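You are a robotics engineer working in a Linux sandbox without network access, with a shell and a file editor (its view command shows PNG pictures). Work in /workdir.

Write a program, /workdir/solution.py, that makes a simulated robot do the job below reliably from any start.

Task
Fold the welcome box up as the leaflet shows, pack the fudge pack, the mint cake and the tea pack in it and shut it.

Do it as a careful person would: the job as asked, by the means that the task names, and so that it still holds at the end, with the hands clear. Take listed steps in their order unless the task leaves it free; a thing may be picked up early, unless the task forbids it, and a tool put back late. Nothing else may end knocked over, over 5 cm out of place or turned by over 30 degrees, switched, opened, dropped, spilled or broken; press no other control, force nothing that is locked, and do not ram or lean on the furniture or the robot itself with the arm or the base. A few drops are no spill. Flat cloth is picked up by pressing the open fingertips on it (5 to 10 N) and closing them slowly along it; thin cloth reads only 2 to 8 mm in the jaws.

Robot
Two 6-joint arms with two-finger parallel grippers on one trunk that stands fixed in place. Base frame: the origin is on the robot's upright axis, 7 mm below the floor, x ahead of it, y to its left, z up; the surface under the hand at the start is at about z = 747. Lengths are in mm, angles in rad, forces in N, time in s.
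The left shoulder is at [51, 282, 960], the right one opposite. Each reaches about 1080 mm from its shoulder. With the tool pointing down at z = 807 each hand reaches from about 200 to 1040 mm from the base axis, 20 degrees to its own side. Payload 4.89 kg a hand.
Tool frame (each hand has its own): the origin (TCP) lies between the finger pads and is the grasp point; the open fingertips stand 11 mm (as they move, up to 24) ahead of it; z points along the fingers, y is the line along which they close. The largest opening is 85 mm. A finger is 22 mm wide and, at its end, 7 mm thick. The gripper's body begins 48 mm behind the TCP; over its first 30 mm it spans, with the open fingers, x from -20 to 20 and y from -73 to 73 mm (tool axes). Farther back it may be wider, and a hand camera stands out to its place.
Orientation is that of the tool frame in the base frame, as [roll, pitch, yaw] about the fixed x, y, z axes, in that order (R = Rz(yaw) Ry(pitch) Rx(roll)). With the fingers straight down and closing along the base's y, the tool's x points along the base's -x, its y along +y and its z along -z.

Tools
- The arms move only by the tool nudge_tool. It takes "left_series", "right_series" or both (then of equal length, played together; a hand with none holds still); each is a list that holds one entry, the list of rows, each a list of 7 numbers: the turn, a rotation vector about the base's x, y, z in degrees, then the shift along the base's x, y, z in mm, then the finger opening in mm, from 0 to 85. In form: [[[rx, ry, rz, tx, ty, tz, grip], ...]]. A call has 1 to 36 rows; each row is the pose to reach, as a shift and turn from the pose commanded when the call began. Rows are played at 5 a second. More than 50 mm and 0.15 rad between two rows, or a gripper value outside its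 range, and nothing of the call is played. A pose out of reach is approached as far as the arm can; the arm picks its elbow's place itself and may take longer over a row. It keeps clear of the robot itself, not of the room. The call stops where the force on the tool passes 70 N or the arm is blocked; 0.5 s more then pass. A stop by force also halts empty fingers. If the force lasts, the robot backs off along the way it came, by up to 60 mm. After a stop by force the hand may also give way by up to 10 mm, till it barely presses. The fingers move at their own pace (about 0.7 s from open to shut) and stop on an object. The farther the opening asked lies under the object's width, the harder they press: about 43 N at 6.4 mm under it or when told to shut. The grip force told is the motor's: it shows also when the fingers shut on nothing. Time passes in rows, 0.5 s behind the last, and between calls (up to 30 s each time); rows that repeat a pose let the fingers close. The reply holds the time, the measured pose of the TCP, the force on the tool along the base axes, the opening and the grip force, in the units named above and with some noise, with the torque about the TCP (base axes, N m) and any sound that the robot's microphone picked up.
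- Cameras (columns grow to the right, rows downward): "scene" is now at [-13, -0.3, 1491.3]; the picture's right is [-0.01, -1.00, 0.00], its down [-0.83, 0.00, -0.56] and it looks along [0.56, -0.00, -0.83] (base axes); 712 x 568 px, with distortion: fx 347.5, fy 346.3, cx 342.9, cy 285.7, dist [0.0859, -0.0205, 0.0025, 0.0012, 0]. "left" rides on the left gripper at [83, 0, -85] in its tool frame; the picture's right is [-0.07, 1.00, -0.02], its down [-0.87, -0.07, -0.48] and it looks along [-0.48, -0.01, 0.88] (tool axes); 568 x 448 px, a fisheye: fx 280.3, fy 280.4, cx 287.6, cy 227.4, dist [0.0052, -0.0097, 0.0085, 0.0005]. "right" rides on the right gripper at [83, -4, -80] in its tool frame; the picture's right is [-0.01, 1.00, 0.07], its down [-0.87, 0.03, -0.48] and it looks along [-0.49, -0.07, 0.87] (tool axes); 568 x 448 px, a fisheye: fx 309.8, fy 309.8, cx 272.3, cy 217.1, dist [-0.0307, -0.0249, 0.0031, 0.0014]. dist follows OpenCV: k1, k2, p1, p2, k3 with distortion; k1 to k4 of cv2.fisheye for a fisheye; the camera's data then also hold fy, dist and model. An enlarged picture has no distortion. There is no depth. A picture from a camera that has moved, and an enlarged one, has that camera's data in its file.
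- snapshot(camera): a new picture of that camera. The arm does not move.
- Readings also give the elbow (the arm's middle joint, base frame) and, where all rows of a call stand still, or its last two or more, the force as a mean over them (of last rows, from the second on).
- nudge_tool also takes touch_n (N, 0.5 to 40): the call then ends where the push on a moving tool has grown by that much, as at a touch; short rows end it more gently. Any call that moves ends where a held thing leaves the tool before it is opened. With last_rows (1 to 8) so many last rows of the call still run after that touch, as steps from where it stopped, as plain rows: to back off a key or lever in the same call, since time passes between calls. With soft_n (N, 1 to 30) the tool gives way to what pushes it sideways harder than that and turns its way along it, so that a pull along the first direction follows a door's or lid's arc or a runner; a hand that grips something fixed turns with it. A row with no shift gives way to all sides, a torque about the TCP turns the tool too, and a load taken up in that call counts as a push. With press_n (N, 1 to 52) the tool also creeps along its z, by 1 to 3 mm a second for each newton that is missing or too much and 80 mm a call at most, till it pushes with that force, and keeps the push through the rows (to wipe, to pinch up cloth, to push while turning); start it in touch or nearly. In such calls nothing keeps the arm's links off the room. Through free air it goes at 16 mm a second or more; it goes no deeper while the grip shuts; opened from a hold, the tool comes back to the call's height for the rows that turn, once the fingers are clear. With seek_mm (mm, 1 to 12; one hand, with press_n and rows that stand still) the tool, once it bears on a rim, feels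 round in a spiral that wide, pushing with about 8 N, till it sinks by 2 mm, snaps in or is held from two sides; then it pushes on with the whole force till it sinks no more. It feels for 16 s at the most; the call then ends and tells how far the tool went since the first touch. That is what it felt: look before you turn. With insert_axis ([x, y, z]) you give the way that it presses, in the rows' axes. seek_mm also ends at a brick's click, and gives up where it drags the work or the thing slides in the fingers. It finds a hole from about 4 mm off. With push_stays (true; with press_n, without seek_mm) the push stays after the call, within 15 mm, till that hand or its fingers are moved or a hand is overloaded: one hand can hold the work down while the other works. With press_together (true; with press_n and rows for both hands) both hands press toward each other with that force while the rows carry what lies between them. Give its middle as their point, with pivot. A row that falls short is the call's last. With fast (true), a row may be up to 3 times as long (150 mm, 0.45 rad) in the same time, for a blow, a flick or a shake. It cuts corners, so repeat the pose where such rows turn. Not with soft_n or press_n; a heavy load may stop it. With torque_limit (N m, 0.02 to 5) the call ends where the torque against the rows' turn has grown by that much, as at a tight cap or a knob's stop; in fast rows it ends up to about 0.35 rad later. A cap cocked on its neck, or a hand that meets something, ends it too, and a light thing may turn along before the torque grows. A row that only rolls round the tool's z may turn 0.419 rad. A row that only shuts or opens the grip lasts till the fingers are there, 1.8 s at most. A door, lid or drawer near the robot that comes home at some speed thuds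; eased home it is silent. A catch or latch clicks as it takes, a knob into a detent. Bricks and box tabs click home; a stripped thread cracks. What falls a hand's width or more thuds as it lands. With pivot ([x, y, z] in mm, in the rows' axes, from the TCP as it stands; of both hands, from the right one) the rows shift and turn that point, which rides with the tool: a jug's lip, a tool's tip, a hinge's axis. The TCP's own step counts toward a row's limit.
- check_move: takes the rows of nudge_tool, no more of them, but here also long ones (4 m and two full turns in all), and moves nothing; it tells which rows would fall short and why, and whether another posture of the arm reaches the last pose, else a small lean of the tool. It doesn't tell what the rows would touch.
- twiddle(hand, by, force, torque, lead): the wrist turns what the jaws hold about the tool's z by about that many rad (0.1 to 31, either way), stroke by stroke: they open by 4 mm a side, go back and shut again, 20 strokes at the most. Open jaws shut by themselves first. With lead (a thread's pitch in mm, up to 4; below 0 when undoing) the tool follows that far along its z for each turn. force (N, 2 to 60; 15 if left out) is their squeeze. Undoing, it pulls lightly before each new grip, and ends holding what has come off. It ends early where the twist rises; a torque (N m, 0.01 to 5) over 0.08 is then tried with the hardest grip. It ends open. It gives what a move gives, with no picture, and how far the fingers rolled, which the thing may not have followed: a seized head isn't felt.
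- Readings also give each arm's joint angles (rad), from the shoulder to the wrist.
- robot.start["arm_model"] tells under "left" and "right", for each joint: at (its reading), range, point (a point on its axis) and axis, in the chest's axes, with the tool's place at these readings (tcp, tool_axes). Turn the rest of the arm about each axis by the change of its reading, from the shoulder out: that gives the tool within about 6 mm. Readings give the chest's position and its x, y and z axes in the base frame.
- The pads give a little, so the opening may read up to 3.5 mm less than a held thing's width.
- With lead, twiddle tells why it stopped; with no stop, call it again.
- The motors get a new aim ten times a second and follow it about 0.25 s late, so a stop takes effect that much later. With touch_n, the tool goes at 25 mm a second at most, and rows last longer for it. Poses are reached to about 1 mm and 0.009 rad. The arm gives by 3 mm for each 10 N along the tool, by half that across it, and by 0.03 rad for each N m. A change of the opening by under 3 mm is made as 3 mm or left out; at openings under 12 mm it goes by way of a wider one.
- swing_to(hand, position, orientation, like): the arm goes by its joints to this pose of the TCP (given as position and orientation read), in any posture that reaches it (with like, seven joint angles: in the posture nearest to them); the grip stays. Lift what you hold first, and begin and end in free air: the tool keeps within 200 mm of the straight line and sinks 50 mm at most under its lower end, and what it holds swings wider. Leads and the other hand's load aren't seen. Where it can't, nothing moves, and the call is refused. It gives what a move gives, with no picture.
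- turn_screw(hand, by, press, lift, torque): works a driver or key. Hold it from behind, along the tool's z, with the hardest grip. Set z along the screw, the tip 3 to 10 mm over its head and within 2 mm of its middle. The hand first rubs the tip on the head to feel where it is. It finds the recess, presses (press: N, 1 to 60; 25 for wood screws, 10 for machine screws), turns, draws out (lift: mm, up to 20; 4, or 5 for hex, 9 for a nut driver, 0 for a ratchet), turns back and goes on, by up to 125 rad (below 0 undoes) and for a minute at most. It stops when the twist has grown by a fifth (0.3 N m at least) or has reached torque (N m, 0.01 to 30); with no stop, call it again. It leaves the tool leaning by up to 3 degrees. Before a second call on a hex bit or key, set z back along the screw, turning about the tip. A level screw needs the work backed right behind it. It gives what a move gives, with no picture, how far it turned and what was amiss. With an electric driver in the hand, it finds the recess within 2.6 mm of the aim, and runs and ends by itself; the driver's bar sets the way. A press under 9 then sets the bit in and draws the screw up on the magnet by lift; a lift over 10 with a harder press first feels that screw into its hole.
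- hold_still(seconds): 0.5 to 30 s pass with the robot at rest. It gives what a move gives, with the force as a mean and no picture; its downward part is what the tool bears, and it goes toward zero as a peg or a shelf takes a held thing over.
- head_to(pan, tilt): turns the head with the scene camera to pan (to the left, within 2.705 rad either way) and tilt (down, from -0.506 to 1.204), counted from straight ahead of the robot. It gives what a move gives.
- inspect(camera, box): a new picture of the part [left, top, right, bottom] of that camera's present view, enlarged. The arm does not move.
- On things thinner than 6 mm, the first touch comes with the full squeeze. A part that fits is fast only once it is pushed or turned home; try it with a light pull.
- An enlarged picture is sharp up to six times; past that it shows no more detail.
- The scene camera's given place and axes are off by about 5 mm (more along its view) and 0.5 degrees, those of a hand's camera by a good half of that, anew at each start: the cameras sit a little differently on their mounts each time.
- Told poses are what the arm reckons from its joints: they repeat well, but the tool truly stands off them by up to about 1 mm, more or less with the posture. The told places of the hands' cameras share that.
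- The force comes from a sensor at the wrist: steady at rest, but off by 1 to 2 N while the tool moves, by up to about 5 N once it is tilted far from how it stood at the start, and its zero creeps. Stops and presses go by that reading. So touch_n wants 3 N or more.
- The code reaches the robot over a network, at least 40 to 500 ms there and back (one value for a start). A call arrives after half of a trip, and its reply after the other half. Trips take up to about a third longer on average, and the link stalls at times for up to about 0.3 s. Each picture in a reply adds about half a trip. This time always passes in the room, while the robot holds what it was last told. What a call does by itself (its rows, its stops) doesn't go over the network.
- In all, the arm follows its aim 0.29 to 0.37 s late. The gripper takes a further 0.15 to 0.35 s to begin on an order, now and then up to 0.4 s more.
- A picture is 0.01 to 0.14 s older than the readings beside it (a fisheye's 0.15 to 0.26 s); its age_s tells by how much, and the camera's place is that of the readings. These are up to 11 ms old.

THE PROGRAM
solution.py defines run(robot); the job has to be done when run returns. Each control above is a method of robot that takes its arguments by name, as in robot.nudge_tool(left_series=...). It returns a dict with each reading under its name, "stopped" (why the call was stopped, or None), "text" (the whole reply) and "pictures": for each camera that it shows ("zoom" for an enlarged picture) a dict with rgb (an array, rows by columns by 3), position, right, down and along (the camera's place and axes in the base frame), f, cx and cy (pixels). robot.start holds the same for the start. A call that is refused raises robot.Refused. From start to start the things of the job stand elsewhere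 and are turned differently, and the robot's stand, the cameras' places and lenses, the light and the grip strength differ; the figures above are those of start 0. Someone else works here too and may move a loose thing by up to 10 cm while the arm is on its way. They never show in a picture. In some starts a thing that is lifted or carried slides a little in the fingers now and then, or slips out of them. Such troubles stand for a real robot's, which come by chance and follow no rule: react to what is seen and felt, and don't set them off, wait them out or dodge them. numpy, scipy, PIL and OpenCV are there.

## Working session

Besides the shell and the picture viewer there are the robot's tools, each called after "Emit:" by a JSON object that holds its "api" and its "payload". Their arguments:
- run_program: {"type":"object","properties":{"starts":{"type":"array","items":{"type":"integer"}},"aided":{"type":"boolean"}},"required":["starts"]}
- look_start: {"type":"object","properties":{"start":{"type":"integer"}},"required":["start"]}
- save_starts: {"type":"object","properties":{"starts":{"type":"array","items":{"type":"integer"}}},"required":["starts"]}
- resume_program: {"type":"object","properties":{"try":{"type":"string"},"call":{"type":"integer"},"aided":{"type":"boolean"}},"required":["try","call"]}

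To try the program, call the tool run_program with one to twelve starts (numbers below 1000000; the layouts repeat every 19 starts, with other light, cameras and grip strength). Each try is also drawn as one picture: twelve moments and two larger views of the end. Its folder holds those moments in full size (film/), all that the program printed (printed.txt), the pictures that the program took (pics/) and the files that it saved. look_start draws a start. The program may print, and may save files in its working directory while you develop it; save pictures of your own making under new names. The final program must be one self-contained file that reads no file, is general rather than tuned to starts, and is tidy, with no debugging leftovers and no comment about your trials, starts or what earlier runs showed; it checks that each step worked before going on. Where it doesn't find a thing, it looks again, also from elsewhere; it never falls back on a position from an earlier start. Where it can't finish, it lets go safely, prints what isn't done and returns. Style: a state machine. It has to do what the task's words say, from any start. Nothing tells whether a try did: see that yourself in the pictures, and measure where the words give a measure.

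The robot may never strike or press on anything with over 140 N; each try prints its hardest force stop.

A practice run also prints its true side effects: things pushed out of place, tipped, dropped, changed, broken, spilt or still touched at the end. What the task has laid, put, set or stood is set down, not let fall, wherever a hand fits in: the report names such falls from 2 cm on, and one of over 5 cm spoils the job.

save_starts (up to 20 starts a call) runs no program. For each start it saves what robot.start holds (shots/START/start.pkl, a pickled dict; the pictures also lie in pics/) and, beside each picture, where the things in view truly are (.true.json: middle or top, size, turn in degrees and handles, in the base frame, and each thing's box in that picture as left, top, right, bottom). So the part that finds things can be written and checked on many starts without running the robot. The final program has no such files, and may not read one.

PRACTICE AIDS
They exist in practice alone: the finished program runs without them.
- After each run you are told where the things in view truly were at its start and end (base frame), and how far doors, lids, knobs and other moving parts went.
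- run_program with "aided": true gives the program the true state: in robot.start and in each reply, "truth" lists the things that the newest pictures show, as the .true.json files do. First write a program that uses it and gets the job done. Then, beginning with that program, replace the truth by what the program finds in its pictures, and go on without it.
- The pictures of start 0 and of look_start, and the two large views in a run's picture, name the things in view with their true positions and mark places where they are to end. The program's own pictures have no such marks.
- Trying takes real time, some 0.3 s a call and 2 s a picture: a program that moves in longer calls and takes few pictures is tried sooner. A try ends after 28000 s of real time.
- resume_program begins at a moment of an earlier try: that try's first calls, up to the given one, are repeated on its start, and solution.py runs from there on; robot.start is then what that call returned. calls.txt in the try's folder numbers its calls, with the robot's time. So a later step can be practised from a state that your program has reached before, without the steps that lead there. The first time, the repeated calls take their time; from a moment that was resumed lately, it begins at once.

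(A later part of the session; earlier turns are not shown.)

```bash
cd /workdir && cat src/40_site.py src/55_packing.py src/60_job.py
```

```text
def from_shoulder(side, points):
    return np.linalg.norm(np.asarray(points)[..., :2] - (60, -side * 420), axis=-1)


def wrapped(degrees, period=360):
    return (degrees + period / 2) % period - period / 2


class Site:
    """Where on the table the box is folded, and which hand leads.

    The long flat blank has to fit between the table's edge and what stands behind it.
    Once the lid is up, the box can go to where both hands reach all round it.
    """

    def __init__(self, table, blank, packs):
        self.table = table
        spots = np.array([(x, y, heading) for x in range(370, 720, 5) for y in range(-200, 201, 20) for heading in range(-18, 19, 3)], float)

        def effort(frame):
            crowding = sum(np.linalg.norm(spots[:, :2] - pack.frame.origin[:2], axis=1) < 330 for pack in packs)
            way, turned = np.linalg.norm(spots[:, :2] - frame.origin[:2], axis=1), np.abs(wrapped(spots[:, 2] - frame.heading))
            return 0.01 * way + 0.03 * turned + 0.5 * crowding

        def best(scores):
            x, y, heading = spots[scores.argmax()]
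            return Frame(x, y, blank.origin[2], heading)

        erect = {side: self.room_erect(spots, side) for side in HAND}
        flat = {side: self.room_flat(spots, side) + 0.15 * erect[side] - effort(blank) for side in HAND}
        self.lead = RIGHT if flat[RIGHT].max() > flat[LEFT].max() - 2 else LEFT
        self.flat = best(flat[self.lead])
        self.erect = best(erect[self.lead] - effort(self.flat))
        swept = [outline for frame in self.track(blank, self.flat) for outline in Box(frame).outlines().values()]
        worked = self.erect.to_base([(-262, -135, 0), (262, -135, 0), (262, 135, 0), (-262, 135, 0)])
        pried = self.flat.to_base([(self.lead * u, v, 0) for u, v in ((80, 220), (150, 220), (150, 285), (80, 285))])
        self.margins = -TABLE_GRID.depth(TABLE_GRID.covered([*swept, worked, pried]))

    @staticmethod
    def spread(spots, points):
        """Points of the box's frame in the base frame, for each of the spots [x, y, heading]."""
        (u, v), (x, y, heading) = np.array(points, float).T, spots.T[..., None]
        return np.stack([x + u * sin(heading) + v * cos(heading), y - u * cos(heading) + v * sin(heading)], -1)

    def room_flat(self, spots, lead):
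        def at(*points):
            return self.spread(spots, points)

        far_end = [(side * u, v) for side in HAND for u, v in ((25, 309), (75, 308), (87, 295), (146, 226), (236, 60))]
        return np.minimum(np.hstack([
            self.table.clearance(at(*far_end)) - 16,
            self.table.inset(at((0, -143), (-150, -105), (150, -105), (-270, -10), (270, -10))),
            0.3 * (830 - from_shoulder(lead, at((lead * 150, 225)))),
            0.3 * (from_shoulder(-lead, at((-lead * 255, -160))) - 265)]).min(axis=1), 10)

    def room_erect(self, spots, lead):
        def at(*points):
            return self.spread(spots, points)

        return np.minimum(0.3 * np.hstack([
            self.table.clearance(at(*[(u, v) for u in (-200, -100, 0, 100, 200) for v in (60, 150)])) - 25,
            self.table.inset(at((0, -100), (-270, -20), (270, -20))) - 20,
            830 - from_shoulder(lead, at((lead * 150, 225))),
            at((-88, -307), (88, -307))[..., 0] - 190,
            *[from_shoulder(side, at((side * 361, -112), (side * 88, -307))) - (290, 330) for side in HAND]]).min(axis=1), 10)

    def track(self, start, goal):
        """Frames that take the flat blank to the goal, clear of what stands behind it."""
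        way, turned, frames = goal.origin - start.origin, wrapped(goal.heading - start.heading), []
        for share in np.linspace(0, 1, int(max(np.linalg.norm(way) / 20, abs(turned) / 5)) + 2):
            blank = Box(Frame(*start.origin + way * share, start.heading + turned * share))
            rim = blank.edges(blank.frame.origin)[:, 0]
            clear = [back for back in range(0, 100, 3) if self.table.clearance(rim - (back, 0, 0)).min() > 12]
            frames.append(blank.moved(-clear[0] if clear and 0 < share < 1 else 0, 0, 0).frame)
        return frames

    def is_in_the_way(self, pack):
        return sample(self.margins, TABLE_GRID.pixels([*pack.outline(), pack.frame.origin])).min() < 8

    def place_aside(self, pack, side, others):
        """The nearest spot out of the way where this hand can pick the pack up again."""
        spots = TABLE_GRID.points(pack.frame.origin[2])
        reach = from_shoulder(side, spots)
        room = np.min([self.margins - 68, self.table.insets - 95, self.table.clearances - 130, reach - 380, 800 - reach,
                       500 - np.abs(spots[..., 1]), side * self.erect.from_base(spots)[..., 0] - 250,
                       *[np.linalg.norm(spots - other.frame.origin, axis=2) - 125 for other in others]], axis=0)
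        score = np.minimum(room, 0) - 0.05 * np.linalg.norm(spots - pack.frame.origin, axis=2)
        return Frame(*spots.reshape(-1, 3)[score.argmax()], self.erect.heading)


class Packing:
    """One hand's moves with a pack, which it holds across its width."""

    PITCH, ROOM = 12.0, 22.0

    def __init__(self, arms, eyes, box, side, pack):
        self.arms, self.eyes, self.box, self.side, self.pack = arms, eyes, box, side, pack
        self.pitch = self.PITCH
        self.tips = 12.0 if pack.name == "tea pack" else 6.5

    def at(self, frame, lift, u=0.0, v=0.0, gap=None):
        return frame.pose(u, v, self.tips + lift, pitch=self.pitch, gap=self.arms.aim[self.side][6] if gap is None else gap)

    def viewpoint(self, frame):
        return frame.pose(0, 55, 95, pitch=min(self.pitch, 0), gap=self.pack.width + self.ROOM)

    def can_reach(self):
        frame = self.pack.frame
        return self.arms.can_reach(self.side, [self.viewpoint(frame), self.at(frame, 50), self.at(frame, 0)])

    def choose_grasp(self):
        """Leans the hand along the pack if that is the only way to reach it."""
        frame = self.pack.frame
        for self.pitch, heading in [(pitch, heading) for pitch in (self.PITCH, -10, 28, -28)
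                                    for heading in (frame.heading, wrapped(frame.heading + 180)) if abs(heading) < 135]:
            self.pack.frame = Frame(*frame.origin, heading)
            if self.can_reach():
                self.tips += PAD_HALF_WIDTH * (abs(sin(self.pitch)) - sin(self.PITCH))
                return
        raise StepFailed(f"the {self.pack.name} is out of reach")

    def look_closely(self):
        for _ in range(3):
            rough = self.pack.frame
            self.arms.move(self.side, self.viewpoint(rough))
            grid = Grid(rough.origin[:2] - 190, rough.origin[:2] + 190, 1.25)
            pack = find_pack(self.eyes.snapshot(HAND[self.side]), self.pack.name, grid, rough.origin[2], self.box)
            if pack is None:
                break
            pack.frame = Frame(*pack.frame.origin, rough.heading + wrapped(pack.frame.heading - rough.heading, 180))
            self.pack = pack
            if np.linalg.norm(pack.frame.origin - rough.origin) < 14 and abs(pack.frame.heading - rough.heading) < 12:
                return
        raise StepFailed(f"the {self.pack.name} is not where it was seen")

    def take(self):
        arms, side = self.arms, self.side
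        self.look_closely()
        frame, width = self.pack.frame, self.pack.width
        arms.move(side, self.at(frame, 50, gap=width + self.ROOM), self.at(frame, 28, gap=width + self.ROOM))
        if arms.move(side, self.at(frame, 0), touch_n=5) and frame.from_base(arms.aim[side][:3])[2] > self.tips + 3:
            raise StepFailed(f"a finger met something beside the {self.pack.name}")
        for gap in np.arange(width - 3.5, width - 18, -3.2):
            held = arms.grip(side, gap)
            if arms.read(side, "grip_force") > 13:
                self.pack.width, arms.carrying = held + 2, True
                return
        raise StepFailed(f"the jaws found no {self.pack.name}")

    def carry(self, *poses):
        self.arms.move(self.side, *poses, speed=150)
        if self.arms.read(self.side, "grip_force") < 4:
            raise StepFailed(f"the {self.pack.name} slipped out")

    def set_down(self, frame, floor, u=0.0, v=0.0):
        arms, side = self.arms, self.side
        arms.move(side, self.at(frame, floor - 5, u, v), touch_n=4)
        arms.carrying = False
        arms.grip(side, self.pack.width + 7)
        arms.move(side, self.at(frame, floor + 38, u, v))

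    def put_aside(self, spot):
        self.choose_grasp()
        self.take()
        self.carry(self.at(self.pack.frame, 35), self.at(spot, 35), self.at(spot, 14))
        self.set_down(spot, 0)

    def put_in_box(self, slot):
        """Lays the pack in the middle, or near it and then slides it to the left or right wall."""
        arms, side, frame = self.arms, self.side, self.box.frame
        self.take()
        self.eyes.snapshot(HAND[side])
        u, width = slot * 26 or 3, self.pack.width
        self.carry(self.at(self.pack.frame, 35), self.at(frame, 35, side * 250, -10))
        self.eyes.snapshot(HAND[side])
        self.carry(self.at(frame, 35, side * 170), self.at(frame, 82, side * 145), self.at(frame, 82, u), self.at(frame, 74, u))
        self.set_down(frame, CARD, u, 1)
        if slot:
            beside = u - slot * (width / 2 + 22)
            arms.move(side, *[self.at(frame, 40, beside, gap=0)] * 4, self.at(frame, 3.5, beside, gap=0))
            arms.move(side, self.at(frame, 3.5, slot * (72 - width)), speed=40)
            arms.move(side, self.at(frame, 8))
        arms.move(side, self.at(frame, 95, v=-5))


USUAL_TABLE_HEIGHT, HEAD_TILT = 745.0, 0.92
SLOTS = {"fudge pack": LEFT, "mint cake": RIGHT, "tea pack": 0}
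LID_CREASES = ("lid", "flap", "left wing", "right wing")


class Job:
    """The state machine.

    Each state looks at the work. If its step is done it names the next state;
    if not, it does the step and is entered again, so that the result is checked.
    """

    # state: (what it is for, how often it may act)
    STATES = {
        "find_blank": ("finding the box blank", 3),
        "choose_site": ("finding the packs", 3),
        "clear_site": ("moving the packs out of the way", 8),
        "place_blank": ("laying the blank straight", 6),
        "raise_front": ("folding the front wall up", 4),
        "raise_back": ("folding the back wall up", 4),
        "place_box": ("bringing the box within reach", 3),
        "fold_ears": ("folding the ears in", 5),
        "square_walls": ("setting the walls upright", 3),
        "roll_sides": ("rolling the side walls over", 6),
        "fill_box": ("packing the fudge pack, the mint cake and the tea pack", 9),
        "crease_flap": ("folding the tuck flap", 3),
        "shut_lid": ("shutting the lid", 4),
    }

    def __init__(self, robot):
        self.robot = robot
        self.arms = Arms(robot)
        self.eyes = Eyes(robot)
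        self.box = self.site = self.view = self.view_taken_after = None
        self.packed = []

    def run(self, state="find_blank"):
        while state != "done":
            self.acts_left = self.STATES[state][1]
            following = None
            while following is None:
                try:
                    following = getattr(self, state)()
                except (StepFailed, self.robot.Refused) as trouble:
                    print(f"Trouble with {self.STATES[state][0]}: {trouble}")
                    self.let_go()
                if following is None and self.acts_left == 0:
                    names = list(self.STATES)
                    print("Not done:", "; ".join(self.STATES[name][0] for name in names[names.index(state):]))
                    return
                self.acts_left -= 1
            state = following
        print("The box is folded, packed and shut.")

    @property
    def hands(self):
        return Folding(self.arms, self.box.frame)

    def let_go(self):
        self.arms.carrying = False
        if self.box is not None:
            self.hands.withdraw()

    def may_act(self):
        if self.acts_left == 0:
            raise StepFailed("it still is not right")

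    def look(self, outcomes=({},), creases=()):
        """Finds the box again, folded as in one of these outcomes, and measures the creases."""
        def identify(boxes):
            likeliest = max(boxes, key=lambda box: self.view.agreement(box, 7))
            box = self.view.fit(self.view.search(likeliest, 12, 3, 4), creases)
            return box if self.view.agreement(box) > 0.7 else None

        boxes = [self.box.folded(folds) for folds in outcomes]
        if self.view_taken_after is not self.arms.reply:
            self.view, self.view_taken_after = self.eyes.close_up(boxes), self.arms.reply
        box = identify(boxes)
        if box is None:
            wide = self.eyes.snapshot()
            found = [wide.search(box, 150, 45, 10) for box in boxes[::len(boxes) // 12 + 1]]
            frame = wide.search(max(found, key=lambda box: wide.agreement(box, 9)), 12, 4, 4).frame
            boxes = [Box(frame, box.folds) for box in boxes]
            self.view = self.eyes.close_up(boxes)
            box = identify(boxes)
        if box is None:
            raise StepFailed("the box does not look as it should")
        self.box = box
        return box.folds

    def standing_fold(self, name):
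        """How far the front wall or an ear is folded; 0 unless it is seen to stand."""
        fold = self.view.cut_edge(self.box, name, steps(55, 125, 1))
        if fold is not None:
            self.box = self.box.folded({name: fold})
        return fold or 0.0

    def glances(self):
        """Pictures of the table: straight ahead first, then to both sides."""
        yield self.eyes.snapshot()
        for pan in (0.35, -0.35):
            self.robot.head_to(pan=pan, tilt=HEAD_TILT)
            view = self.eyes.snapshot()
            self.robot.head_to(pan=0.0, tilt=HEAD_TILT)
            self.eyes.snapshot()
            yield view

    def find_packs(self, names):
        grid, packs = Grid((190, -680), (1100, 680), 2.5), {}
        for view in self.glances():
            for name in names:
                packs[name] = packs.get(name) or find_pack(view, name, grid, self.box.frame.origin[2], self.box)
            if all(packs.values()):
                return list(packs.values())
        raise StepFailed("cannot see the " + " or the ".join(name for name in names if not packs[name]))

    def hand_for(self, pack):
        return RIGHT if self.site.erect.from_base(pack.frame.origin)[0] > 0 else LEFT

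    def find_blank(self):
        arms, eyes = self.arms, self.eyes
        arms.move_both({side: [vec(*arms.aim[side][:2], USUAL_TABLE_HEIGHT + 310, *arms.aim[side][3:]),
                               rest_pose(side, USUAL_TABLE_HEIGHT)] for side in HAND})
        self.robot.head_to(pan=0.0, tilt=HEAD_TILT)
        for view in self.glances():
            blank = view.search(Box(Frame(540, 0, USUAL_TABLE_HEIGHT, 0)), 340, 180, 14)
            blank = view.fit(view.search(blank, 16, 6, 5))
            if view.agreement(blank, 9) > 0.7:
                break
        else:
            raise StepFailed("cannot see the blank")
        over, views, heights = Frame(*blank.frame.origin, 0), [], []
        for side in HAND:
            for way in (-side, side):
                arms.move(side, over.pose(way * 60, 30, 160, spin=way * 80))
                views.append((HAND[side], eyes.snapshot(HAND[side])))
            arms.move(side, over.pose(0, 0, 40, spin=side * 60))
            if not arms.shift(side, (0, 0, -80), touch_n=4):
                raise StepFailed("cannot feel the table")
            heights.append(arms.measured(side)[2] - CARD)
            arms.move(side, over.pose(0, 0, 80, spin=side * 60), rest_pose(side, heights[-1]))
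        view = eyes.snapshot()
        blank = view.fit(view.search(blank.moved(0, 0, 0, np.mean(heights) - USUAL_TABLE_HEIGHT), 24, 3, 6))
        views.append(("scene", eyes.close_up([blank])))
        self.box = eyes.calibrate(views, blank)
        if min(view.agreement(self.box) for _, view in views) < 0.55:
            raise StepFailed("the blank was moved")
        return "choose_site"

    def choose_site(self):
        packs = self.find_packs(PACKS)
        self.site = Site(Table(self.eyes.wide, self.box, packs), self.box.frame, packs)
        return "clear_site"

    def clear_site(self):
        packs = self.find_packs(PACKS)
        in_the_way = [pack for pack in packs if self.site.is_in_the_way(pack)]
        if not in_the_way:
            return "place_blank"
        self.may_act()
        self.put_aside(max(in_the_way, key=lambda pack: np.linalg.norm(pack.frame.origin - self.site.erect.origin)), packs)

    def put_aside(self, pack, packs):
        side = self.hand_for(pack)
        spot = self.site.place_aside(pack, side, [other for other in packs if other is not pack])
        Packing(self.arms, self.eyes, self.box, side, pack).put_aside(spot)
        self.hands.withdraw()

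    def is_at(self, goal, within):
        corners = [(-236, 0, 0), (236, 0, 0), (0, 308, 0)]
        return np.linalg.norm(self.box.frame.to_base(corners) - goal.to_base(corners), axis=1).max() < within

    def place_blank(self):
        self.look()
        frame = self.box.frame
        if self.is_at(self.site.flat, 9 if self.acts_left > 3 else 20):
            return "raise_front"
        self.may_act()
        track = [step for step in self.site.track(frame, self.site.flat) if abs(step.heading - frame.heading) < 75]
        self.hands.slide(track, 100, -(frame.heading + track[-1].heading) / 2)
        self.box = Box(Frame(*track[-1].origin, wrapped(track[-1].heading)))

    def raise_front(self):
        outcomes = [{"front": fold, "left front ear": ears, "right front ear": ears}
                    for fold, ears in ((0, 0), (10, 0), (20, 0), (32, 0), (45, 0), (60, 0), (85, -14))]
        fold = self.look(outcomes, ("front",))["front"]
        if fold > 50 and self.standing_fold("front") > 80:
            return "raise_back"
        self.may_act()
        hands = self.hands
        hands.hold_for_front_wall()
        if fold < 11:
            hands.pry_front_wall()
        else:
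            hands.bear_down(LEFT, 36)
        hands.stand_front_wall()
        hands.withdraw()

    def raise_back(self):
        low = [{"back": back, "lid": lid} for back, lid in ((0, 0), (0, 12), (8, 12), (15, 12), (22, 12), (30, 12), (45, 12), (60, 12))]
        high = [{"back": back, "lid": lean - back, "left back ear": -12, "right back ear": -12} for back in (78, 88, 98) for lean in range(68, 118, 4)]
        folds = self.look(low + high, ("back", "left back ear", "right back ear", *LID_CREASES))
        if folds["back"] > 78:
            return "place_box"
        self.may_act()
        hands, lead = self.hands, self.site.lead
        if folds["back"] < 12:
            hands.pry_lid(lead)
            hands.lift_back_wall(lead)
        hands.stand_back_wall(lead)

    def place_box(self):
        self.look(creases=("back", *LID_CREASES))
        if self.is_at(self.site.erect, 20):
            return "fold_ears"
        self.may_act()
        self.hands.slide([self.site.erect], 205, 0)
        self.box = Box(self.site.erect, self.box.folds)

    def fold_ears(self):
        self.look([{"left back ear": left, "right back ear": right, "back": back}
                   for left in (-12, 90) for right in (-12, 90) for back in range(70, 98, 4)], ("back", *LID_CREASES))
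        for side, hand in HAND.items():
            ends = [end for end, wall in ((-1, "front"), (1, "back")) if self.standing_fold("front") and self.standing_fold(f"{hand} {wall} ear") < 80]
            if ends:
                self.may_act()
                self.hands.fold_ears(side, ends)
                return None
        return "square_walls"

    def square_walls(self):
        back = self.look([{"back": back} for back in range(70, 102, 4)], ("back", *LID_CREASES))["back"]
        front = self.standing_fold("front")
        if min(front, back) > 85.5 or self.acts_left == 0:
            return "roll_sides"
        hands, lead = self.hands, self.site.lead
        hands.hold_floor(-lead, self.box.frame.pose(lead * 225, 20, 60, spin=lead * 90), 22)
        if front < 87:
            hands.square_front_wall(lead)
        if back < 87:
            hands.square_back_wall(lead)
        hands.withdraw()

    def roll_sides(self):
        stages = ((0, 0, 0), (0, 1, 26), (29, 1, 26), (50, 25, 30), (55, 52, 40), (70, 55, 55), (90, 88, 92))
        for side in (RIGHT, LEFT):
            creases = [f"{HAND[side]} {panel}" for panel in ("outer", "rim", "inner")]
            folds = self.look([dict(zip(creases, stage)) for stage in stages], ("back", *LID_CREASES))
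            outer, _, inner = (folds[name] for name in creases)
            if outer > 85:
                continue
            self.may_act()
            hands = self.hands
            hands.hold_floor(-side, self.box.frame.pose(side * 252, 0, 30, spin=side * 90), 33)
            if inner < 12:
                hands.pry_side_wall(side)
            if outer < 15:
                hands.lift_side_wall(side)
            hands.crease_rim(side)
            hands.roll_side_wall(side)
            hands.seat_rim(side)
            hands.withdraw()
            return None
        self.box = self.box.folded({"front": 90, "back": 90} | {name: 90 for name in PANELS if "ear" in name})
        return "fill_box"

    def fill_box(self):
        self.look(creases=LID_CREASES)
        missing = [name for name in SLOTS if name not in self.packed]
        if not missing:
            return "crease_flap"
        self.may_act()
        packs = self.find_packs(missing)
        packing = Packing(self.arms, self.eyes, self.box, self.hand_for(packs[0]), packs[0])
        if packing.can_reach():
            packing.put_in_box(SLOTS[missing[0]])
            self.packed.append(missing[0])
            self.hands.withdraw()
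        else:
            self.put_aside(packs[0], packs)

    def crease_flap(self):
        if self.look([{"flap": flap} for flap in range(0, 70, 10)], LID_CREASES)["flap"] > 30:
            return "shut_lid"
        self.may_act()
        self.hands.crease_flap(self.site.lead)
        self.hands.withdraw()

    def shut_lid(self):
        outcomes = [{}] + [{"lid": lid, "flap": flap, "left wing": wing, "right wing": wing}
                           for lid, flap, wing in ((25, 48, 55), (35, 48, 55), (45, 48, 88), (60, 60, 88), (75, 60, 88), (80, 98, 89), (90, 90, 89))]
        if self.look(outcomes, ("lid",))["lid"] > 86:
            return "done"
        self.may_act()
        hands, lead = self.hands, self.site.lead
        if self.box.folds["lid"] < 15:
            hands.fold_wings(lead)
            hands.tuck_flap(-lead)
        hands.press_lid()


def run(robot):
    Job(robot).run()
```

```bash
cd /workdir && cat src/50_folding.py
```

```text
WING_SLANT, WING_CHORD, SIDE_CHORD = 20.3, 172.0, 123.5


class Folding:
    """The hands' moves on a box that stands at a known place."""

    def __init__(self, arms, box):
        self.arms = arms
        self.box = box

    def place(self, side):
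        return self.box.from_base(self.arms.measured(side)[:3])

    def over(self, side, pose, height):
        """A path that rises, crosses at this height and sinks to the pose."""
        level = self.box.origin[2] + height
        up, across = self.arms.aim[side].copy(), pose.copy()
        up[2], across[2] = max(up[2], level), max(pose[2], level)
        return [up, across, pose]

    def travel(self, goals, height):
        self.arms.move_both({side: self.over(side, pose, height) for side, pose in goals.items()})

    def withdraw(self, height=95.0):
        """Lifts both hands and takes them out of the head camera's view."""
        paths = {}
        for side in HAND:
            u, v, w = self.box.from_base(self.arms.aim[side][:3])
            up = self.arms.shifted(side, (0, 0, max(height - w, 0)))
            out = up + vec(*self.box.axes[:, 0] * side * max(225 - side * u, 0), 0, 0, 0, 0)
            paths[side] = [up, out, rest_pose(side, self.box.origin[2])]
        self.arms.move_both(paths)

    def slide(self, track, span, twist):
        """Presses two fingertips on the flat card and takes it through the frames of the track."""
        def fingers(frame, side, height):
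            return Frame(*frame.origin, frame.heading + twist).pose(side * span, 0, height, lean=side * 20, spin=side * 60)

        arms, way = self.arms, track[-1].origin - self.box.origin
        lag = np.clip(track[-1].heading - self.box.heading, -220 / span, 220 / span)
        beyond = Frame(*track[-1].origin + 2 * way / max(np.linalg.norm(way), 2), track[-1].heading + lag)
        self.travel({side: fingers(self.box, side, 20) for side in HAND}, 90)
        for side in HAND:
            if not arms.shift(side, (0, 0, -25), touch_n=4):
                raise StepFailed("no card under the hand")
        height = {side: arms.aim[side][2] - self.box.origin[2] - 18 * MM_PER_N for side in HAND}
        arms.move_both({side: [fingers(frame, side, height[side]) for frame in [self.box, self.box, *track, beyond]] for side in HAND}, speed=60)
        arms.move_both({side: [fingers(beyond, side, 25)] for side in HAND}, speed=80)
        self.box = Frame(*beyond.origin, 0)
        self.withdraw()

    def bear_down(self, side, newtons):
        """Lowers a hovering hand onto what is under it and leans on that."""
        if not self.arms.shift(side, (0, 0, -25), touch_n=4):
            raise StepFailed("nothing to hold down under the hand")
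        self.arms.shift(side, (0, 0, -newtons * MM_PER_N), speed=40)

    def land(self, side):
        """Sets hovering fingertips on the table; returns their height."""
        depth = self.box.from_base(self.arms.aim[side][:3])[2] + 3
        if self.arms.shift(side, (0, 0, -depth), touch_n=4):
            return self.place(side)[2] - 1.0
        return 0.3

    def on_floor(self, side, height=16.0):
        return self.box.pose(side * 30, -5, height, lean=side * 15, pitch=6, spin=side * 90)

    def on_side_wall(self, side):
        return self.box.pose(side * 140, -5, 20, lean=side * 35, spin=side * 90)

    def hold_for_front_wall(self):
        self.travel({LEFT: self.box.pose(0, 45, 20, lean=-40, spin=-90), RIGHT: self.box.pose(0, -143, 10, gap=30)}, 90)

    def pry_front_wall(self):
        arms, pose = self.arms, self.box.pose
        ground = self.land(RIGHT)
        self.bear_down(LEFT, 36)

        def edge(angle, bite):
            return pose(0, -HALF_V - PAD_HALF_WIDTH - (WALL - bite) * cos(angle) - MID * sin(angle),
                        ground + (WALL - bite) * sin(angle) + MID * (1 - cos(angle)), gap=30)

        hold = arms.aim[LEFT]
        brace = arms.shifted(LEFT, self.box.axes @ vec(0, -7, 0))
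        arms.move_both({RIGHT: [edge(0, 0), edge(0, 8), edge(0, 8)], LEFT: [hold, brace]}, speed=25)
        arms.move(RIGHT, *[edge(a, np.interp(a, [20, 50], [8.5, 4])) for a in steps(2.5, 50, 2.5)])
        arms.move_both({RIGHT: [edge(50, 0), edge(45, -10), pose(0, -143, 40)], LEFT: [hold]}, speed=60)

    def stand_front_wall(self):
        arms, pose = self.arms, self.box.pose
        path = [pose(24, -142, 4)]
        for angle in steps(20, 155, 8):
            reach = WALL if angle < 90 else 48
            height = max(4, WALL * sin(angle) - 15) if angle < 90 else MID + 48 * sin(angle) - MID * cos(angle)
            path.append(pose(24, -HALF_V - PAD_HALF_WIDTH - reach * cos(angle) - MID * sin(angle), height))
        arms.move(RIGHT, *path)
        arms.wait(9)
        arms.move(RIGHT, *path[-2:5:-2], pose(24, -125, 50))

    def pry_lid(self, side=RIGHT):
        arms, pose = self.arms, self.box.pose
        slant, radius = WING_SLANT, 112.0
        normal = vec(side * sin(slant), cos(slant), 0)

        def edge(angle, bite, ground):
            spot = vec(side * 111, HALF_V + WALL + radius * cos(angle) + MID * sin(angle), ground + radius * sin(angle))
            inward = vec(normal[0], normal[1] * cos(angle), normal[1] * sin(angle))
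            return pose(*(spot + normal * PAD_HALF_WIDTH - inward * bite), spin=-side * slant)

        self.travel({-side: pose(side * 30, 25, 20, lean=-side * 30, spin=-side * 90), side: edge(0, -6, 10)}, 80)
        ground = self.land(side)
        self.bear_down(-side, 28)
        arms.move(side, edge(0, -6, ground), edge(0, 4, ground), speed=25)
        arms.move(side, *[edge(a, 4, ground) for a in steps(1, 36, 2)])
        arms.wait(2)
        arms.move(side, edge(24, 3, ground), edge(14, 0, ground), edge(12, -8, ground), speed=80)

    def wing_edge(self, side, angle, overlap, clear=0.0):
        """The finger behind the far edge of a wing while the lid stands at this angle."""
        v = HALF_V + WING_CHORD * cos(angle) + MID * sin(angle) + PAD_HALF_WIDTH * cos(WING_SLANT) + clear
        return self.box.pose(side * 115, v, WING_CHORD * sin(angle) - overlap, spin=-side * WING_SLANT * max(cos(angle), 0),
                             lean=side * np.interp(angle, [15, 50], [0, 20]))

    def lift_back_wall(self, side=RIGHT):
        arms = self.arms
        arms.move(side, self.wing_edge(side, 7, 19, 9), self.wing_edge(side, 7, 19), speed=40)
        arms.move(side, *[self.wing_edge(side, a, np.interp(a, [20, 75], [19, 12])) for a in steps(8, 75, 2.5)])
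        arms.wait(2)
        arms.move(side, *[self.wing_edge(side, a, 15) for a in (62, 50, 38)], self.wing_edge(side, 24, 22))

    def stand_back_wall(self, side=RIGHT):
        arms, pose = self.arms, self.box.pose
        self.travel({-side: self.on_side_wall(-side)}, 25)
        self.bear_down(-side, 28)

        def on_wall(angle, reach=48.0, u=10.0, pitch=-22.0, spin=90.0):
            return pose(side * u, HALF_V + PAD_HALF_WIDTH + reach * cos(angle) + MID * sin(angle),
                        MID + reach * sin(angle) - MID * cos(angle) + 1, pitch=pitch, spin=side * spin)

        def before_flap(angle, clear=0.0):
            return pose(-side * 40, 12 + (LID + FLAP) * cos(angle) - PAD_HALF_WIDTH - clear,
                        36 + (LID + FLAP) * sin(angle) - np.interp(angle, [115, 160], [16, 26]), lean=-side * 10, spin=-side * 90)

        arms.move(side, *[self.wing_edge(side, a, np.interp(a, [40, 90], [22, 16])) for a in steps(26, 112, 6)],
                  on_wall(118, 150, 90, -10, 20), on_wall(122, 110, 50, -12, 45), on_wall(126, 50, 10, -15, 90),
                  *[on_wall(a) for a in steps(134, 162, 8)])
        arms.wait(2)
        round_wing = [pose(-side * 205, -5, 45, lean=-side * 14, spin=-side * 90), pose(-side * 205, -195, 80, lean=-side * 10, spin=-side * 90)]
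        arms.move(-side, *round_wing, before_flap(162, 20), *[before_flap(a) for a in steps(162, 122, 3.5)])
        arms.wait(2)
        arms.move(-side, before_flap(126, 30), before_flap(130, 90), *round_wing[::-1], self.on_side_wall(-side))
        arms.shift(-side, (0, 0, -20), speed=40)
        arms.move(side, *[on_wall(a, pitch=np.interp(a, [100, 140], [-36, -22])) for a in steps(145, 105, 8)],
                  self.behind_box(side, 30, 100), self.behind_box(side, 215, 100))
        self.withdraw(60)

    def behind_box(self, side, u, v):
        upright = self.box.pose(side * u, v, 45, lean=side * 30, spin=side * 90)
        return self.box.swung(upright, (side * u, v, 45), (-38, 0, 0))

    def hold_floor(self, holder, other_pose, newtons):
        """One hand comes in from its side and leans on the floor; the other waits."""
        gate = self.box.pose(holder * 225, -10, 110, lean=holder * 15, pitch=6, spin=holder * 90)
        self.arms.move_both({holder: [gate, self.on_floor(holder, 90), self.on_floor(holder)],
                             -holder: self.over(-holder, other_pose, 110)[1:]})
        self.bear_down(holder, newtons)

    def fold_ears(self, side, ends):
        arms, pose = self.arms, self.box.pose
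        self.hold_floor(-side, pose(side * 200, 0, 50, lean=side * 55), 22)
        for end in ends:
            def finger(u, v, w=22.0):
                return pose(side * u, end * v, w, lean=side * 55, pitch=max(0, 8 * end))

            def sweep(angle):
                return finger(EAR_U + 42 * cos(angle) + MID * sin(angle) + 5,
                              HALF_V + 1 - 42 * sin(angle) + MID * cos(angle) + PAD_HALF_WIDTH * np.clip(2 * cos(angle), -1, 1))

            arms.move(side, finger(185, 0, 40), finger(182, 112, 40), finger(152, 112, 36), finger(143, 112), *[sweep(a) for a in steps(-12, 168, 12)])
            arms.wait(1.5)
            arms.move(side, *[sweep(a) for a in steps(140, 80, 20)], finger(150, 10, 36), finger(185, 10, 40))
        self.withdraw()

    def square_front_wall(self, side=RIGHT):
        arms, pose = self.arms, self.box.pose
        arms.move(side, pose(side * 130, -110, 80), pose(side * 70, -110, 45))
        arms.move(side, *[pose(side * 70, -(HALF_V + MID + PAD_HALF_WIDTH - 2), 45)] * 2, speed=50)
        arms.move(side, pose(side * 70, -110, 45), pose(side * 130, -110, 80), pose(side * 225, 20, 60, spin=side * 90))

    def square_back_wall(self, side=RIGHT):
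        arms = self.arms
        arms.move(side, self.behind_box(side, 215, 102), self.behind_box(side, 30, 102))
        arms.move(side, *[self.behind_box(side, 30, 72.5)] * 2, speed=50)
        arms.move(side, self.behind_box(side, 30, 100), self.behind_box(side, 215, 100))

    def pry_side_wall(self, side):
        arms, pose = self.arms, self.box.pose
        radius = 64.5

        def edge(angle, bite, ground):
            u = HALF_U + SIDE_LENGTH - radius + PAD_HALF_WIDTH + (radius - bite) * cos(angle) + MID * sin(angle)
            return pose(side * u, 0, ground + (radius - bite) * sin(angle) + MID * (1 - cos(angle)), spin=side * 90)

        arms.move(side, edge(0, -6, 10))
        ground = self.land(side)
        arms.move(side, edge(0, -6, ground), edge(0, 5.5, ground), speed=25)
        arms.move(side, *[edge(a, np.interp(a, [35, 60], [5.5, 4]), ground) for a in steps(2, 60, 3)])
        arms.wait(1.5)
        arms.move(side, edge(45, 2, ground), edge(30, -1, ground), edge(20, -10, ground), speed=80)

    def lift_side_wall(self, side):
        arms, pose = self.arms, self.box.pose

        def edge(angle, clear=0.0):
            u = HALF_U + SIDE_CHORD * cos(angle) + MID + PAD_HALF_WIDTH + clear
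            return pose(side * u, 0, max(2, SIDE_CHORD * sin(angle) - np.interp(angle, [25, 70], [24, 14])), spin=side * 90)

        arms.move(side, edge(0, 8), edge(12, 2), speed=50)
        arms.move(side, *[edge(a) for a in steps(15, 92, 3)])
        arms.move(side, edge(75), edge(55), edge(40), edge(30, 10))

    def crease_rim(self, side):
        def corner(u, w, lean=0.0):
            return self.box.pose(side * (u + PAD_HALF_WIDTH * cos(lean)), 0, w - PAD_HALF_WIDTH * sin(lean),
                                 lean=side * lean, spin=side * 90)

        def behind_wall(angle):
            return corner(HALF_U + 57 * cos(angle) + MID * sin(angle), MID + 57 * sin(angle), np.interp(angle, [55, 90], [32, 0]))

        arms = self.arms
        arms.move(side, corner(225, 30, 32), corner(190, 30, 32), *[behind_wall(a) for a in steps(30, 89, 5)])
        arms.move(side, corner(105.5, 76), corner(97, 76), corner(90, 74), corner(86, 69), corner(85, 65), corner(87, 57), speed=15)
        arms.wait(4)
        arms.move(side, corner(100, 78), corner(120, 70), corner(160, 55), corner(205, 70))

    def astride(self, side, u, w, lean, gap):
        """Jaws across a side wall, with the outer fingertip at u, w."""
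        return self.box.pose(side * (u - gap / 2 * cos(lean)), 0, w + gap / 2 * sin(lean), lean=side * lean, gap=gap)

    def roll_side_wall(self, side):
        arms, grip_height = self.arms, 30.0

        def behind_wall(angle):
            return self.astride(side, HALF_U + grip_height * cos(angle) + MID * sin(angle), grip_height * sin(angle), 48, 85)

        def pinching(angle):
            reach = np.interp(angle, [200, 245], [50, 56])
            across = HALF_U + MID - (96 + reach * cos(angle) + MID * sin(angle))
            height = RIM + np.interp(angle, [180, 230, 255, 270], [3, 0, 0, 2]) + reach * sin(angle) - MID * cos(angle)
            rise = max(height - grip_height, 0)
            return self.astride(side, HALF_U + MID, height - rise, np.degrees(np.arctan2(rise, across)), np.hypot(across, rise))

        arms.move(side, self.astride(side, 235, 70, 20, 40), self.astride(side, 190, 55, 48, 85), *[behind_wall(a) for a in steps(30, 90, 6)])
        arms.move(side, *[pinching(a) for a in (165, 172, 180)], speed=30)
        arms.move(side, *[pinching(a) for a in steps(185, 245, 5)])
        arms.move(side, *[pinching(a) for a in steps(248, 260, 3)])
        arms.move(side, *[pinching(a) for a in steps(263, 270, 3)], *[self.astride(side, 103, 10.5, 0, 6)] * 2)
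        arms.move(side, *[self.astride(side, 115, w, 0, 30) for w in (12, 12, 85)])

    def seat_rim(self, side):
        above = self.box.pose(side * 99, 0, 80)
        self.arms.move(side, above, above)
        self.bear_down(side, 22)
        self.arms.wait(3)
        height = self.place(side)[2]
        self.arms.move(side, above)
        return height

    def on_flap(self, side, fold, gap=0.0, rise=0.0):
        start = self.box.pose(side * 10, HALF_V + 3, RIM + LID + 20 + rise, spin=side * 90, gap=gap)
        return self.box.swung(start, (0, HALF_V + 3, RIM + LID), (fold, 0, 0))

    def on_wing(self, side, fold, lid, gap=0.0, back=0.0):
        start = self.box.pose(side * (WING_U + 45 + back * sin(13)), HALF_V, RIM + 83 + back * cos(13), lean=side * 13, spin=side * 90, gap=gap)
        folded = self.box.swung(start, (side * WING_U, HALF_V, 0), (0, 0, -side * fold))
        return self.box.swung(folded, (0, HALF_V, RIM), (lid, 0, 0))

    def crease_flap(self, side=RIGHT):
        arms = self.arms
        arms.move(-side, self.box.pose(-side * 225, -20, 130, lean=-side * 25, spin=-side * 90))
        self.travel({-side: self.box.pose(-side * 104, -10, 82, lean=-side * 25, spin=-side * 90)}, 100)
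        self.bear_down(-side, 25)
        self.travel({side: self.on_flap(side, 0, 36)}, 275)
        arms.move(side, *[self.on_flap(side, 0)] * 6)
        arms.move(side, *[self.on_flap(side, a) for a in steps(6, 84, 6)])
        arms.wait(7)
        arms.move(side, *[self.on_flap(side, a) for a in steps(78, 48, 6)])
        arms.move(side, *[self.on_flap(side, 48, 24)] * 4, self.on_flap(side, 48, 24, 55))
        arms.move_both({side: [self.box.pose(side * 170, -20, 260, lean=side * 15, spin=side * 90)],
                        -side: [self.box.pose(-side * 170, -20, 260, lean=-side * 15, spin=-side * 90)]})

    def fold_wings(self, side=RIGHT):
        """Both hands fold the wings and lower the lid; the hand of this side then keeps it down."""
        arms, pose = self.arms, self.box.pose

        def both(states):
            arms.move_both({hand: [self.on_wing(hand, *state) for state in states] for hand in HAND})

        both([(0, 0, 36, 110), (0, 0, 36)])
        both([(0, 0)] * 6)
        both([(a, 0) for a in steps(6, 96, 6)])
        arms.wait(1)
        both([(96, a) for a in steps(4, 52, 4)])
        arms.wait(3)
        let_go = [(92, 52, 16)] * 4 + [(92, 52, 16, 40)]
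        arms.move(side, *[self.on_wing(side, *state) for state in let_go], pose(side * 170, -70, 120, pitch=45),
                  pose(side * 160, 75, 125, lean=side * 15, pitch=-30, spin=side * 90, gap=70),
                  self.on_lid(side, 52, 30), self.on_lid(side, 52, 8), self.on_lid(side, 52))
        arms.move(-side, *[self.on_wing(-side, *state) for state in let_go], pose(-side * 165, -80, 110, pitch=50))

    def on_lid(self, side, angle, clear=0.0):
        """Jaws astride the lid's hinge: one finger on the lid, one behind the back wall."""
        rear = vec(HALF_V + MID + 0.5, 42)
        front = vec(HALF_V - 55 * sin(angle) + MID * cos(angle), RIM + 55 * cos(angle) + MID * sin(angle))
        pitch = np.degrees(np.arctan2(front[1] - rear[1], rear[0] - front[0]))
        middle = (front + rear) / 2 + (clear + PAD_HALF_WIDTH * sin(28)) * vec(sin(pitch), cos(pitch))
        tips = vec(side * 15, *middle)
        leaning = self.box.pose(*tips, lean=side * 28, spin=side * 90, gap=np.linalg.norm(front - rear))
        return self.box.swung(leaning, tips, (-pitch, 0, 0))

    def before_flap(self, side, lid, fold, reach=42.0):
        droop = fold + lid - 90
        v = HALF_V - LID * sin(lid) - reach * cos(droop) - MID * sin(droop)
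        w = RIM + LID * cos(lid) - reach * sin(droop) + MID * cos(droop)
        return self.box.pose(-side * 15, v - PAD_HALF_WIDTH * cos(15), w - PAD_HALF_WIDTH * sin(15), pitch=15)

    def tuck_flap(self, side=LEFT):
        arms, pose = self.arms, self.box.pose
        arms.move(-side, *[self.on_lid(-side, a) for a in (55, 57)])
        arms.move(side, pose(side * 150, -95, 175, pitch=20))
        arms.move(side, self.before_flap(side, 57, 10) + vec(0, 0, 20, 0, 0, 0, 0), *[self.before_flap(side, 57, a) for a in steps(20, 70, 6)])
        arms.move(side, *[self.before_flap(side, 57, a) for a in steps(75, 110, 6)])
        angles = steps(59, 69, 2)
        arms.move_both({side: [self.before_flap(side, a, 110, np.interp(a, [57, 69], [42, 32])) for a in angles],
                        -side: [self.on_lid(-side, a) for a in angles]})
        arms.move(side, pose(-side * 15, -100, 85, pitch=15), pose(side * 160, -110, 120))
        arms.move(-side, *[self.on_lid(-side, a) for a in steps(71, 90, 2)])
        arms.wait(8)
        arms.move(-side, self.on_lid(-side, 90, 15))
        self.withdraw(130)

    def press_lid(self, side=RIGHT):
        arms, pose = self.arms, self.box.pose
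        self.travel({side: pose(0, -48, 95)}, 130)
        arms.move(side, pose(0, -48, 63.5), touch_n=12)
        arms.wait(6)
        arms.move(side, pose(0, -48, 95), speed=60)
        self.withdraw()
```

```bash
cd /workdir && cat dev/hooks.py dev/build.sh dev/last.sh dev/main.py dev/common.py dev/vis.py dev/ed.py dev/show.py; cat /tmp/t.py
```

```text
# ---------------- dev hooks
import sys,json,pickle,time,base64,zlib
np.set_printoptions(precision=1,suppress=True,linewidth=200)
SH={'welcome box ':'','left ':'L','right ':'R',' wall':'','front':'F','back':'B',' ear':'e','lid wing':'wing','tuck ':''}
def short(n):
    n=n.replace('wall top','rim')
    for a,b in SH.items(): n=n.replace(a,b)
    return n
class Spy:
    def __init__(s,robot):
        s._r=robot; s.start=robot.start; s.Refused=robot.Refused; s.n=BASE; s.job=None; s.T={}; s.A={}; s.shown={}; s.take(robot.start); s.states={}; s.pics=[]; s.state=''
    def keep(s):
        j=s.job; fr=lambda f:[*map(float,f.origin),float(f.heading)]
        s.states[s.n]=dict(aim={k:v.tolist() for k,v in j.arms.aim.items()},box=j.box and fr(j.box.frame),folds=j.box and {k:float(v) for k,v in j.box.folds.items()},errors={k:v.tolist() for k,v in j.eyes.errors.items()},state=s.state,packed=list(getattr(j,'packed',[])),carrying=j.arms.carrying,site=j.site and [j.site.lead,fr(j.site.flat),fr(j.site.erect)],A=dict(s.A),T={k:v for k,v in s.T.items() if 'now' not in v})
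    def take(s,r):
        out=[]
        for o in r.get('truth') or []:
            n=o['name']; s.T[n]=o
            if 'now' in o:
                n=short(n); s.A[n]=o['now']
                if abs(o['now']-s.shown.get(n,0))>1.5: s.shown[n]=o['now']; out.append(f"{n}={o['now']:.0f}")
            elif n in('welcome box',*PACKS):
                t=np.array([*o['centre'],o['yaw']+90*(n[0]=='w'),o['tilt']])
                if n in s.shown and np.abs(t-s.shown[n]).max()>2: out.append(n[0]+'@%d,%d,%d,%d,t%d'%tuple(t))
                if n not in s.shown or np.abs(t-s.shown[n]).max()>2: s.shown[n]=t
        return ' '.join(sorted(out))
    def __getattr__(s,name):
        f=getattr(s._r,name)
        def call(**kw):
            s.keep(); r=f(**kw); s.n+=1; fr=sys._getframe(1)
            while fr.f_back and not isinstance(fr.f_locals.get('self'),(Job,Folding,Packing)): fr=fr.f_back
            t=''; b=s.job.box and s.job.box.frame
            if name in('nudge_tool','hold_still') and b is not None:
                old=s.job.arms.reply; s.job.arms.reply=r
                for side,h in HAND.items():
                    if h+'_series' in kw:
                        t+=' %s(%.0f,%.0f,%.1f) F(%.0f,%.0f,%.0f)'%(h[0],*b.from_base(s.job.arms.measured(side)[:3]),*(np.array(r[h+'_force'])@b.axes))+(' g%.1f/%.0f'%(r[h+'_finger_gap'],r[h+'_grip_force']) if r[h+'_finger_gap']>.5 and r[h+'_grip_force']>2 else '')
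                s.job.arms.reply=old
            extra=[l[:170] for l in r['text'].split('\n') if not re.match(r'(clock|left_|right_|chest|head|taken|(left|right) joints|[\d.]+ times)',l) and 'as was asked' not in l and l]
            print(f"{s.n} {r.get('clock',0):.0f}s {fr.f_code.co_name}{'' if name=='nudge_tool' else ' '+name[:4]}{t}",s.take(r),*extra)
            if name in('snapshot','inspect'): s.pics.append((s.n,fr.f_code.co_name,kw['camera'] if name=='snapshot' else 'zoom',r['pictures']['zoom' if name=='inspect' else kw['camera']]))
            return r
        return call
def report(j,what):
    s=j.robot; t=s.T.get('welcome box'); b=j.box
    if not t: print('#',s.n,what,b.frame.origin,'%.1f'%b.frame.heading,'a%.2f'%j.view.agreement(b) if j.view else '',*['%s%.0f'%(short(k),v) for k,v in b.folds.items() if k in('front','back','lid','flap')]); return
    e=b.frame.from_base(t['centre'])-(0,0,1.5)
    print('#',s.n,what,'err(%.1f,%.1f,%.1f) %.1f'%(*e,wrapped(t['yaw']+90-b.frame.heading)),'a%.2f'%j.view.agreement(b) if j.view else '',*['%s%.0f/%.0f'%(short(k),v,s.A.get(short(k),0)) for k,v in b.folds.items() if k in('back','lid','flap') and abs(v-s.A.get(short(k),0))>1.5])
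def wrap(j):
    look,sf=j.look,j.standing_fold
    def l(*a,**k):
        t=time.process_time(); r=look(*a,**k); report(j,'%s %.1fs'%(j.robot.state,time.process_time()-t)); return r
    def s(name):
        r=sf(name); print('#   ',short(name),'%.0f/%.0f'%(r,j.robot.A.get(short(name),0))); return r
    j.look,j.standing_fold=l,s
    for n in Job.STATES:
        def f(n=n,g=getattr(j,n)):
            j.robot.state=n
            if n==STOP: raise KeyboardInterrupt
            r=g()
            if n=='find_blank': report(j,n); print('#',*j.eyes.errors.values())
            if n=='choose_site': print('# site',j.site.lead,j.site.flat.origin,j.site.flat.heading,j.site.erect.origin,j.site.erect.heading); np.savez_compressed('site.npz',*[a.astype('int16') for a in(j.site.margins,j.site.table.insets,j.site.table.clearances)])
            return r
        setattr(j,n,f)
STOP=None
def run(robot):
    try:
        spy=Spy(robot); job=Job(spy); spy.job=job; wrap(job)
        if STATE:
            job.arms.aim={int(k):np.array(v) for k,v in STATE['aim'].items()}; job.arms.carrying=STATE['carrying']; spy.A.update(STATE['A']); spy.shown.update(STATE['A']); spy.T=STATE['T']|spy.T
            job.box=Box(Frame(*STATE['box']),STATE['folds']); job.eyes.errors={k:np.array(v) for k,v in STATE['errors'].items()}; job.packed=STATE['packed']
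            if STATE['site']:
                S=job.site=Site.__new__(Site); S.lead=STATE['site'][0]; S.flat,S.erect=[Frame(*f) for f in STATE['site'][1:]]; S.table=Table.__new__(Table)
                import io; S.margins,S.table.insets,S.table.clearances=[a.astype('float32') for a in np.load(io.BytesIO(base64.b64decode(MAPS))).values()]
            job.eyes.snapshot()
        main(job)
    except KeyboardInterrupt: pass
    except Exception:
        import traceback; print(traceback.format_exc())
    spy.keep(); json.dump(spy.states,open('states.json','w')); pickle.dump([(n,w,c,{**p,'rgb':cv2.imencode('.png',np.asarray(p['rgb']))[1]}) for n,w,c,p in spy.pics],open('views.pkl','wb'))
    print(' '*3000)
cd /workdir
python3 - "$@" <<'P' > /tmp/state.py
import sys,json,glob,base64,os,re
if len(sys.argv)>2:
    d=glob.glob(f'runs/{sys.argv[1]}')[0]
    print('BASE=%s\nSTATE=%r'%(sys.argv[2],json.load(open(d+'/states.json'))[sys.argv[2]]))
    if os.path.exists(d+'/site.npz'): print('MAPS=%r'%base64.b64encode(open(d+'/site.npz','rb').read()))
    else: print(*re.findall(r'^MAPS=.*',open(d+'/solution.py').read(),re.M))
else: print('BASE=0\nSTATE=None')
P
cat src/*.py dev/hooks.py /tmp/state.py dev/main.py > solution.py; python3 -m py_compile solution.py; date
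d=$(ls -d /workdir/runs/* | sort -V | tail -1); echo $d; sed 's/ *$//' $d/printed.txt; ls $d/pics | grep png | tr '\n' ' '
STOP='raise_back'
def main(j): j.run(STATE['state'] if STATE else 'find_blank')
import json,pickle,numpy as np,cv2
from PIL import Image
def load(s):
    st=pickle.load(open(f'/workdir/shots/{s}/start.pkl','rb')); T={}
    for c in('scene','left','right'):
        for o in json.load(open(f'/workdir/shots/{s}/pics/000_{c}.true.json'))['things']: T[o['name']]=o
    return st,T
def pic(path):
    c=json.load(open(path+'.json')); c['rgb']=np.array(Image.open(path+'.png').convert('RGB')); return c
def proj(c,P):
    Q=np.asarray(P,float)-np.array(c['position']); z=Q@np.array(c['along']); x=Q@np.array(c['right'])/z; y=Q@np.array(c['down'])/z
    d=c.get('dist')
    if d is not None:
        r2=x*x+y*y
        if len(d)==4:
            r=np.sqrt(r2)+1e-9; t=np.arctan(r); k=t*(1+d[0]*t**2+d[1]*t**4+d[2]*t**6+d[3]*t**8)/r; x,y=x*k,y*k
        else:
            k=1+d[0]*r2+d[1]*r2**2+d[4]*r2**3; x,y=x*k+2*d[2]*x*y+d[3]*(r2+2*x*x),y*k+d[2]*(r2+2*y*y)+2*d[3]*x*y
    return np.stack([x*c['f']+c['cx'],y*c.get('fy',c['f'])+c['cy']],-1)
def top(c,z,res=3,x0=150,x1=1150,y0=-800,y1=800):
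    Y,X=np.meshgrid(np.arange(y1,y0,-res),np.arange(x1,x0,-res))
    p=proj(c,np.stack([X,Y,0*X+z],-1)).astype('f')
    return cv2.remap(c['rgb'],p[...,0],p[...,1],cv2.INTER_LINEAR)
def sheet(ims,cols,path='/tmp/a.png'):
    h=max(i.shape[0] for i in ims); w=max(i.shape[1] for i in ims); rows=-(-len(ims)//cols); o=np.zeros((rows*h,cols*w,3),'uint8')
    for k,i in enumerate(ims):
        if i.ndim==2: i=np.dstack([i]*3)
        o[k//cols*h:k//cols*h+i.shape[0],k%cols*w:k%cols*w+i.shape[1]]=i
    Image.fromarray(o).save(path)
import sys,time,glob; sys.path.insert(0,'/workdir/dev')
from common import *
for _f in sorted(glob.glob('/workdir/src/*.py')): exec(compile(open(_f).read(),_f,'exec'))
np.set_printoptions(precision=1,suppress=True,linewidth=200)
class F:
    def __init__(s,p): s.p='/workdir/'+p; s.t=open(s.p).read()
    def rep(s,a,b):
        assert s.t.count(a)==1,(a,s.t.count(a)); s.t=s.t.replace(a,b); open(s.p,'w').write(s.t); return s
    def fn(s,name,new):
        "replace a def (method or function) by name"
        import re
        m=re.search(r'^( *)def %s\(.*?(?=^\1(?:def |class |@)|^(?:def|class) |\Z)'%name,s.t,re.S|re.M); assert m,name
        old=m.group(0); tail=old[len(old.rstrip('\n')):]
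        s.t=s.t[:m.start()]+(new.strip('\n')+tail if new else '')+s.t[m.end():]; open(s.p,'w').write(s.t); return s
import sys,glob; sys.path.insert(0,'/workdir/dev')
from common import *
cols=int(sys.argv[1]); sc=float(sys.argv[2]); fs=[f for a in sys.argv[3:] for f in sorted(glob.glob(a))]
ims=[cv2.resize(np.array(Image.open(f).convert('RGB')),None,fx=sc,fy=sc,interpolation=cv2.INTER_AREA) for f in fs]
for i,f in zip(ims,fs): cv2.putText(i,f.split('/')[-3][:12]+' '+f.split('/')[-1][:3],(4,14),0,.45,(255,255,0))
sheet(ims,cols)
exec(open('/workdir/dev/vis.py').read())
ims=[]
for s in range(int(sys.argv[1]),int(sys.argv[2])):
    st,T=load(s); v=View(st['pictures']['scene']); b=T['welcome box']; z=b['foot_top_z'][0]
    box=v.search(Box(Frame(540,0,z,0)),300,180,14); box=v.fit(v.search(box,16,6,5))
    packs={n:find_pack(v,n,Grid((200,-640),(1050,640),2.5),z,box) for n in PACKS}; t2=time.time(); ps=[p for p in packs.values() if p]
    tb=Table(v,box,ps); S=Site(tb,box.frame,ps); sp=lambda f:np.array([[*f.origin[:2],f.heading]])
    off=(box.frame.origin-b['centre'])[:2]
    print(s,*['--' if p is None else '%.0f'%np.linalg.norm(p.frame.origin[:2]-T[n]['centre'][:2]-off) for n,p in packs.items()],S.lead,sp(S.flat)[0].astype(int),S.room_flat(sp(S.flat),S.lead),sp(S.erect)[0].astype(int),S.room_erect(sp(S.erect),S.lead))
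    o=np.nan_to_num(np.exp(v.from_above(TABLE_GRID,z))-10).clip(0,255).astype('uint8')
    def draw(P,c): cv2.polylines(o,[TABLE_GRID.pixels(P).astype('int32')],1,c)
    for P in Box(S.flat).outlines().values(): draw(P,(255,0,255))
    draw(Box(S.erect).outlines()['floor'],(0,0,255))
    for p in ps:
        if S.is_in_the_way(p):
            a=p.frame.origin; p.frame=S.place_aside(p,1 if S.erect.from_base(a)[0]>0 else -1,[q for q in ps if q is not p]); draw(p.outline(),(255,255,0)); draw([a,p.frame.origin],(255,255,0))
    o[np.abs(tb.insets)<5]=(0,255,0); o[np.abs(tb.clearances)<5]=(255,0,0); o=o[::-1,::-1].copy(); cv2.putText(o,str(s),(5,20),0,.6,(255,255,0),2); ims.append(o)
sheet([cv2.resize(i,None,fx=.6,fy=.6,interpolation=3) for i in ims],8)
```

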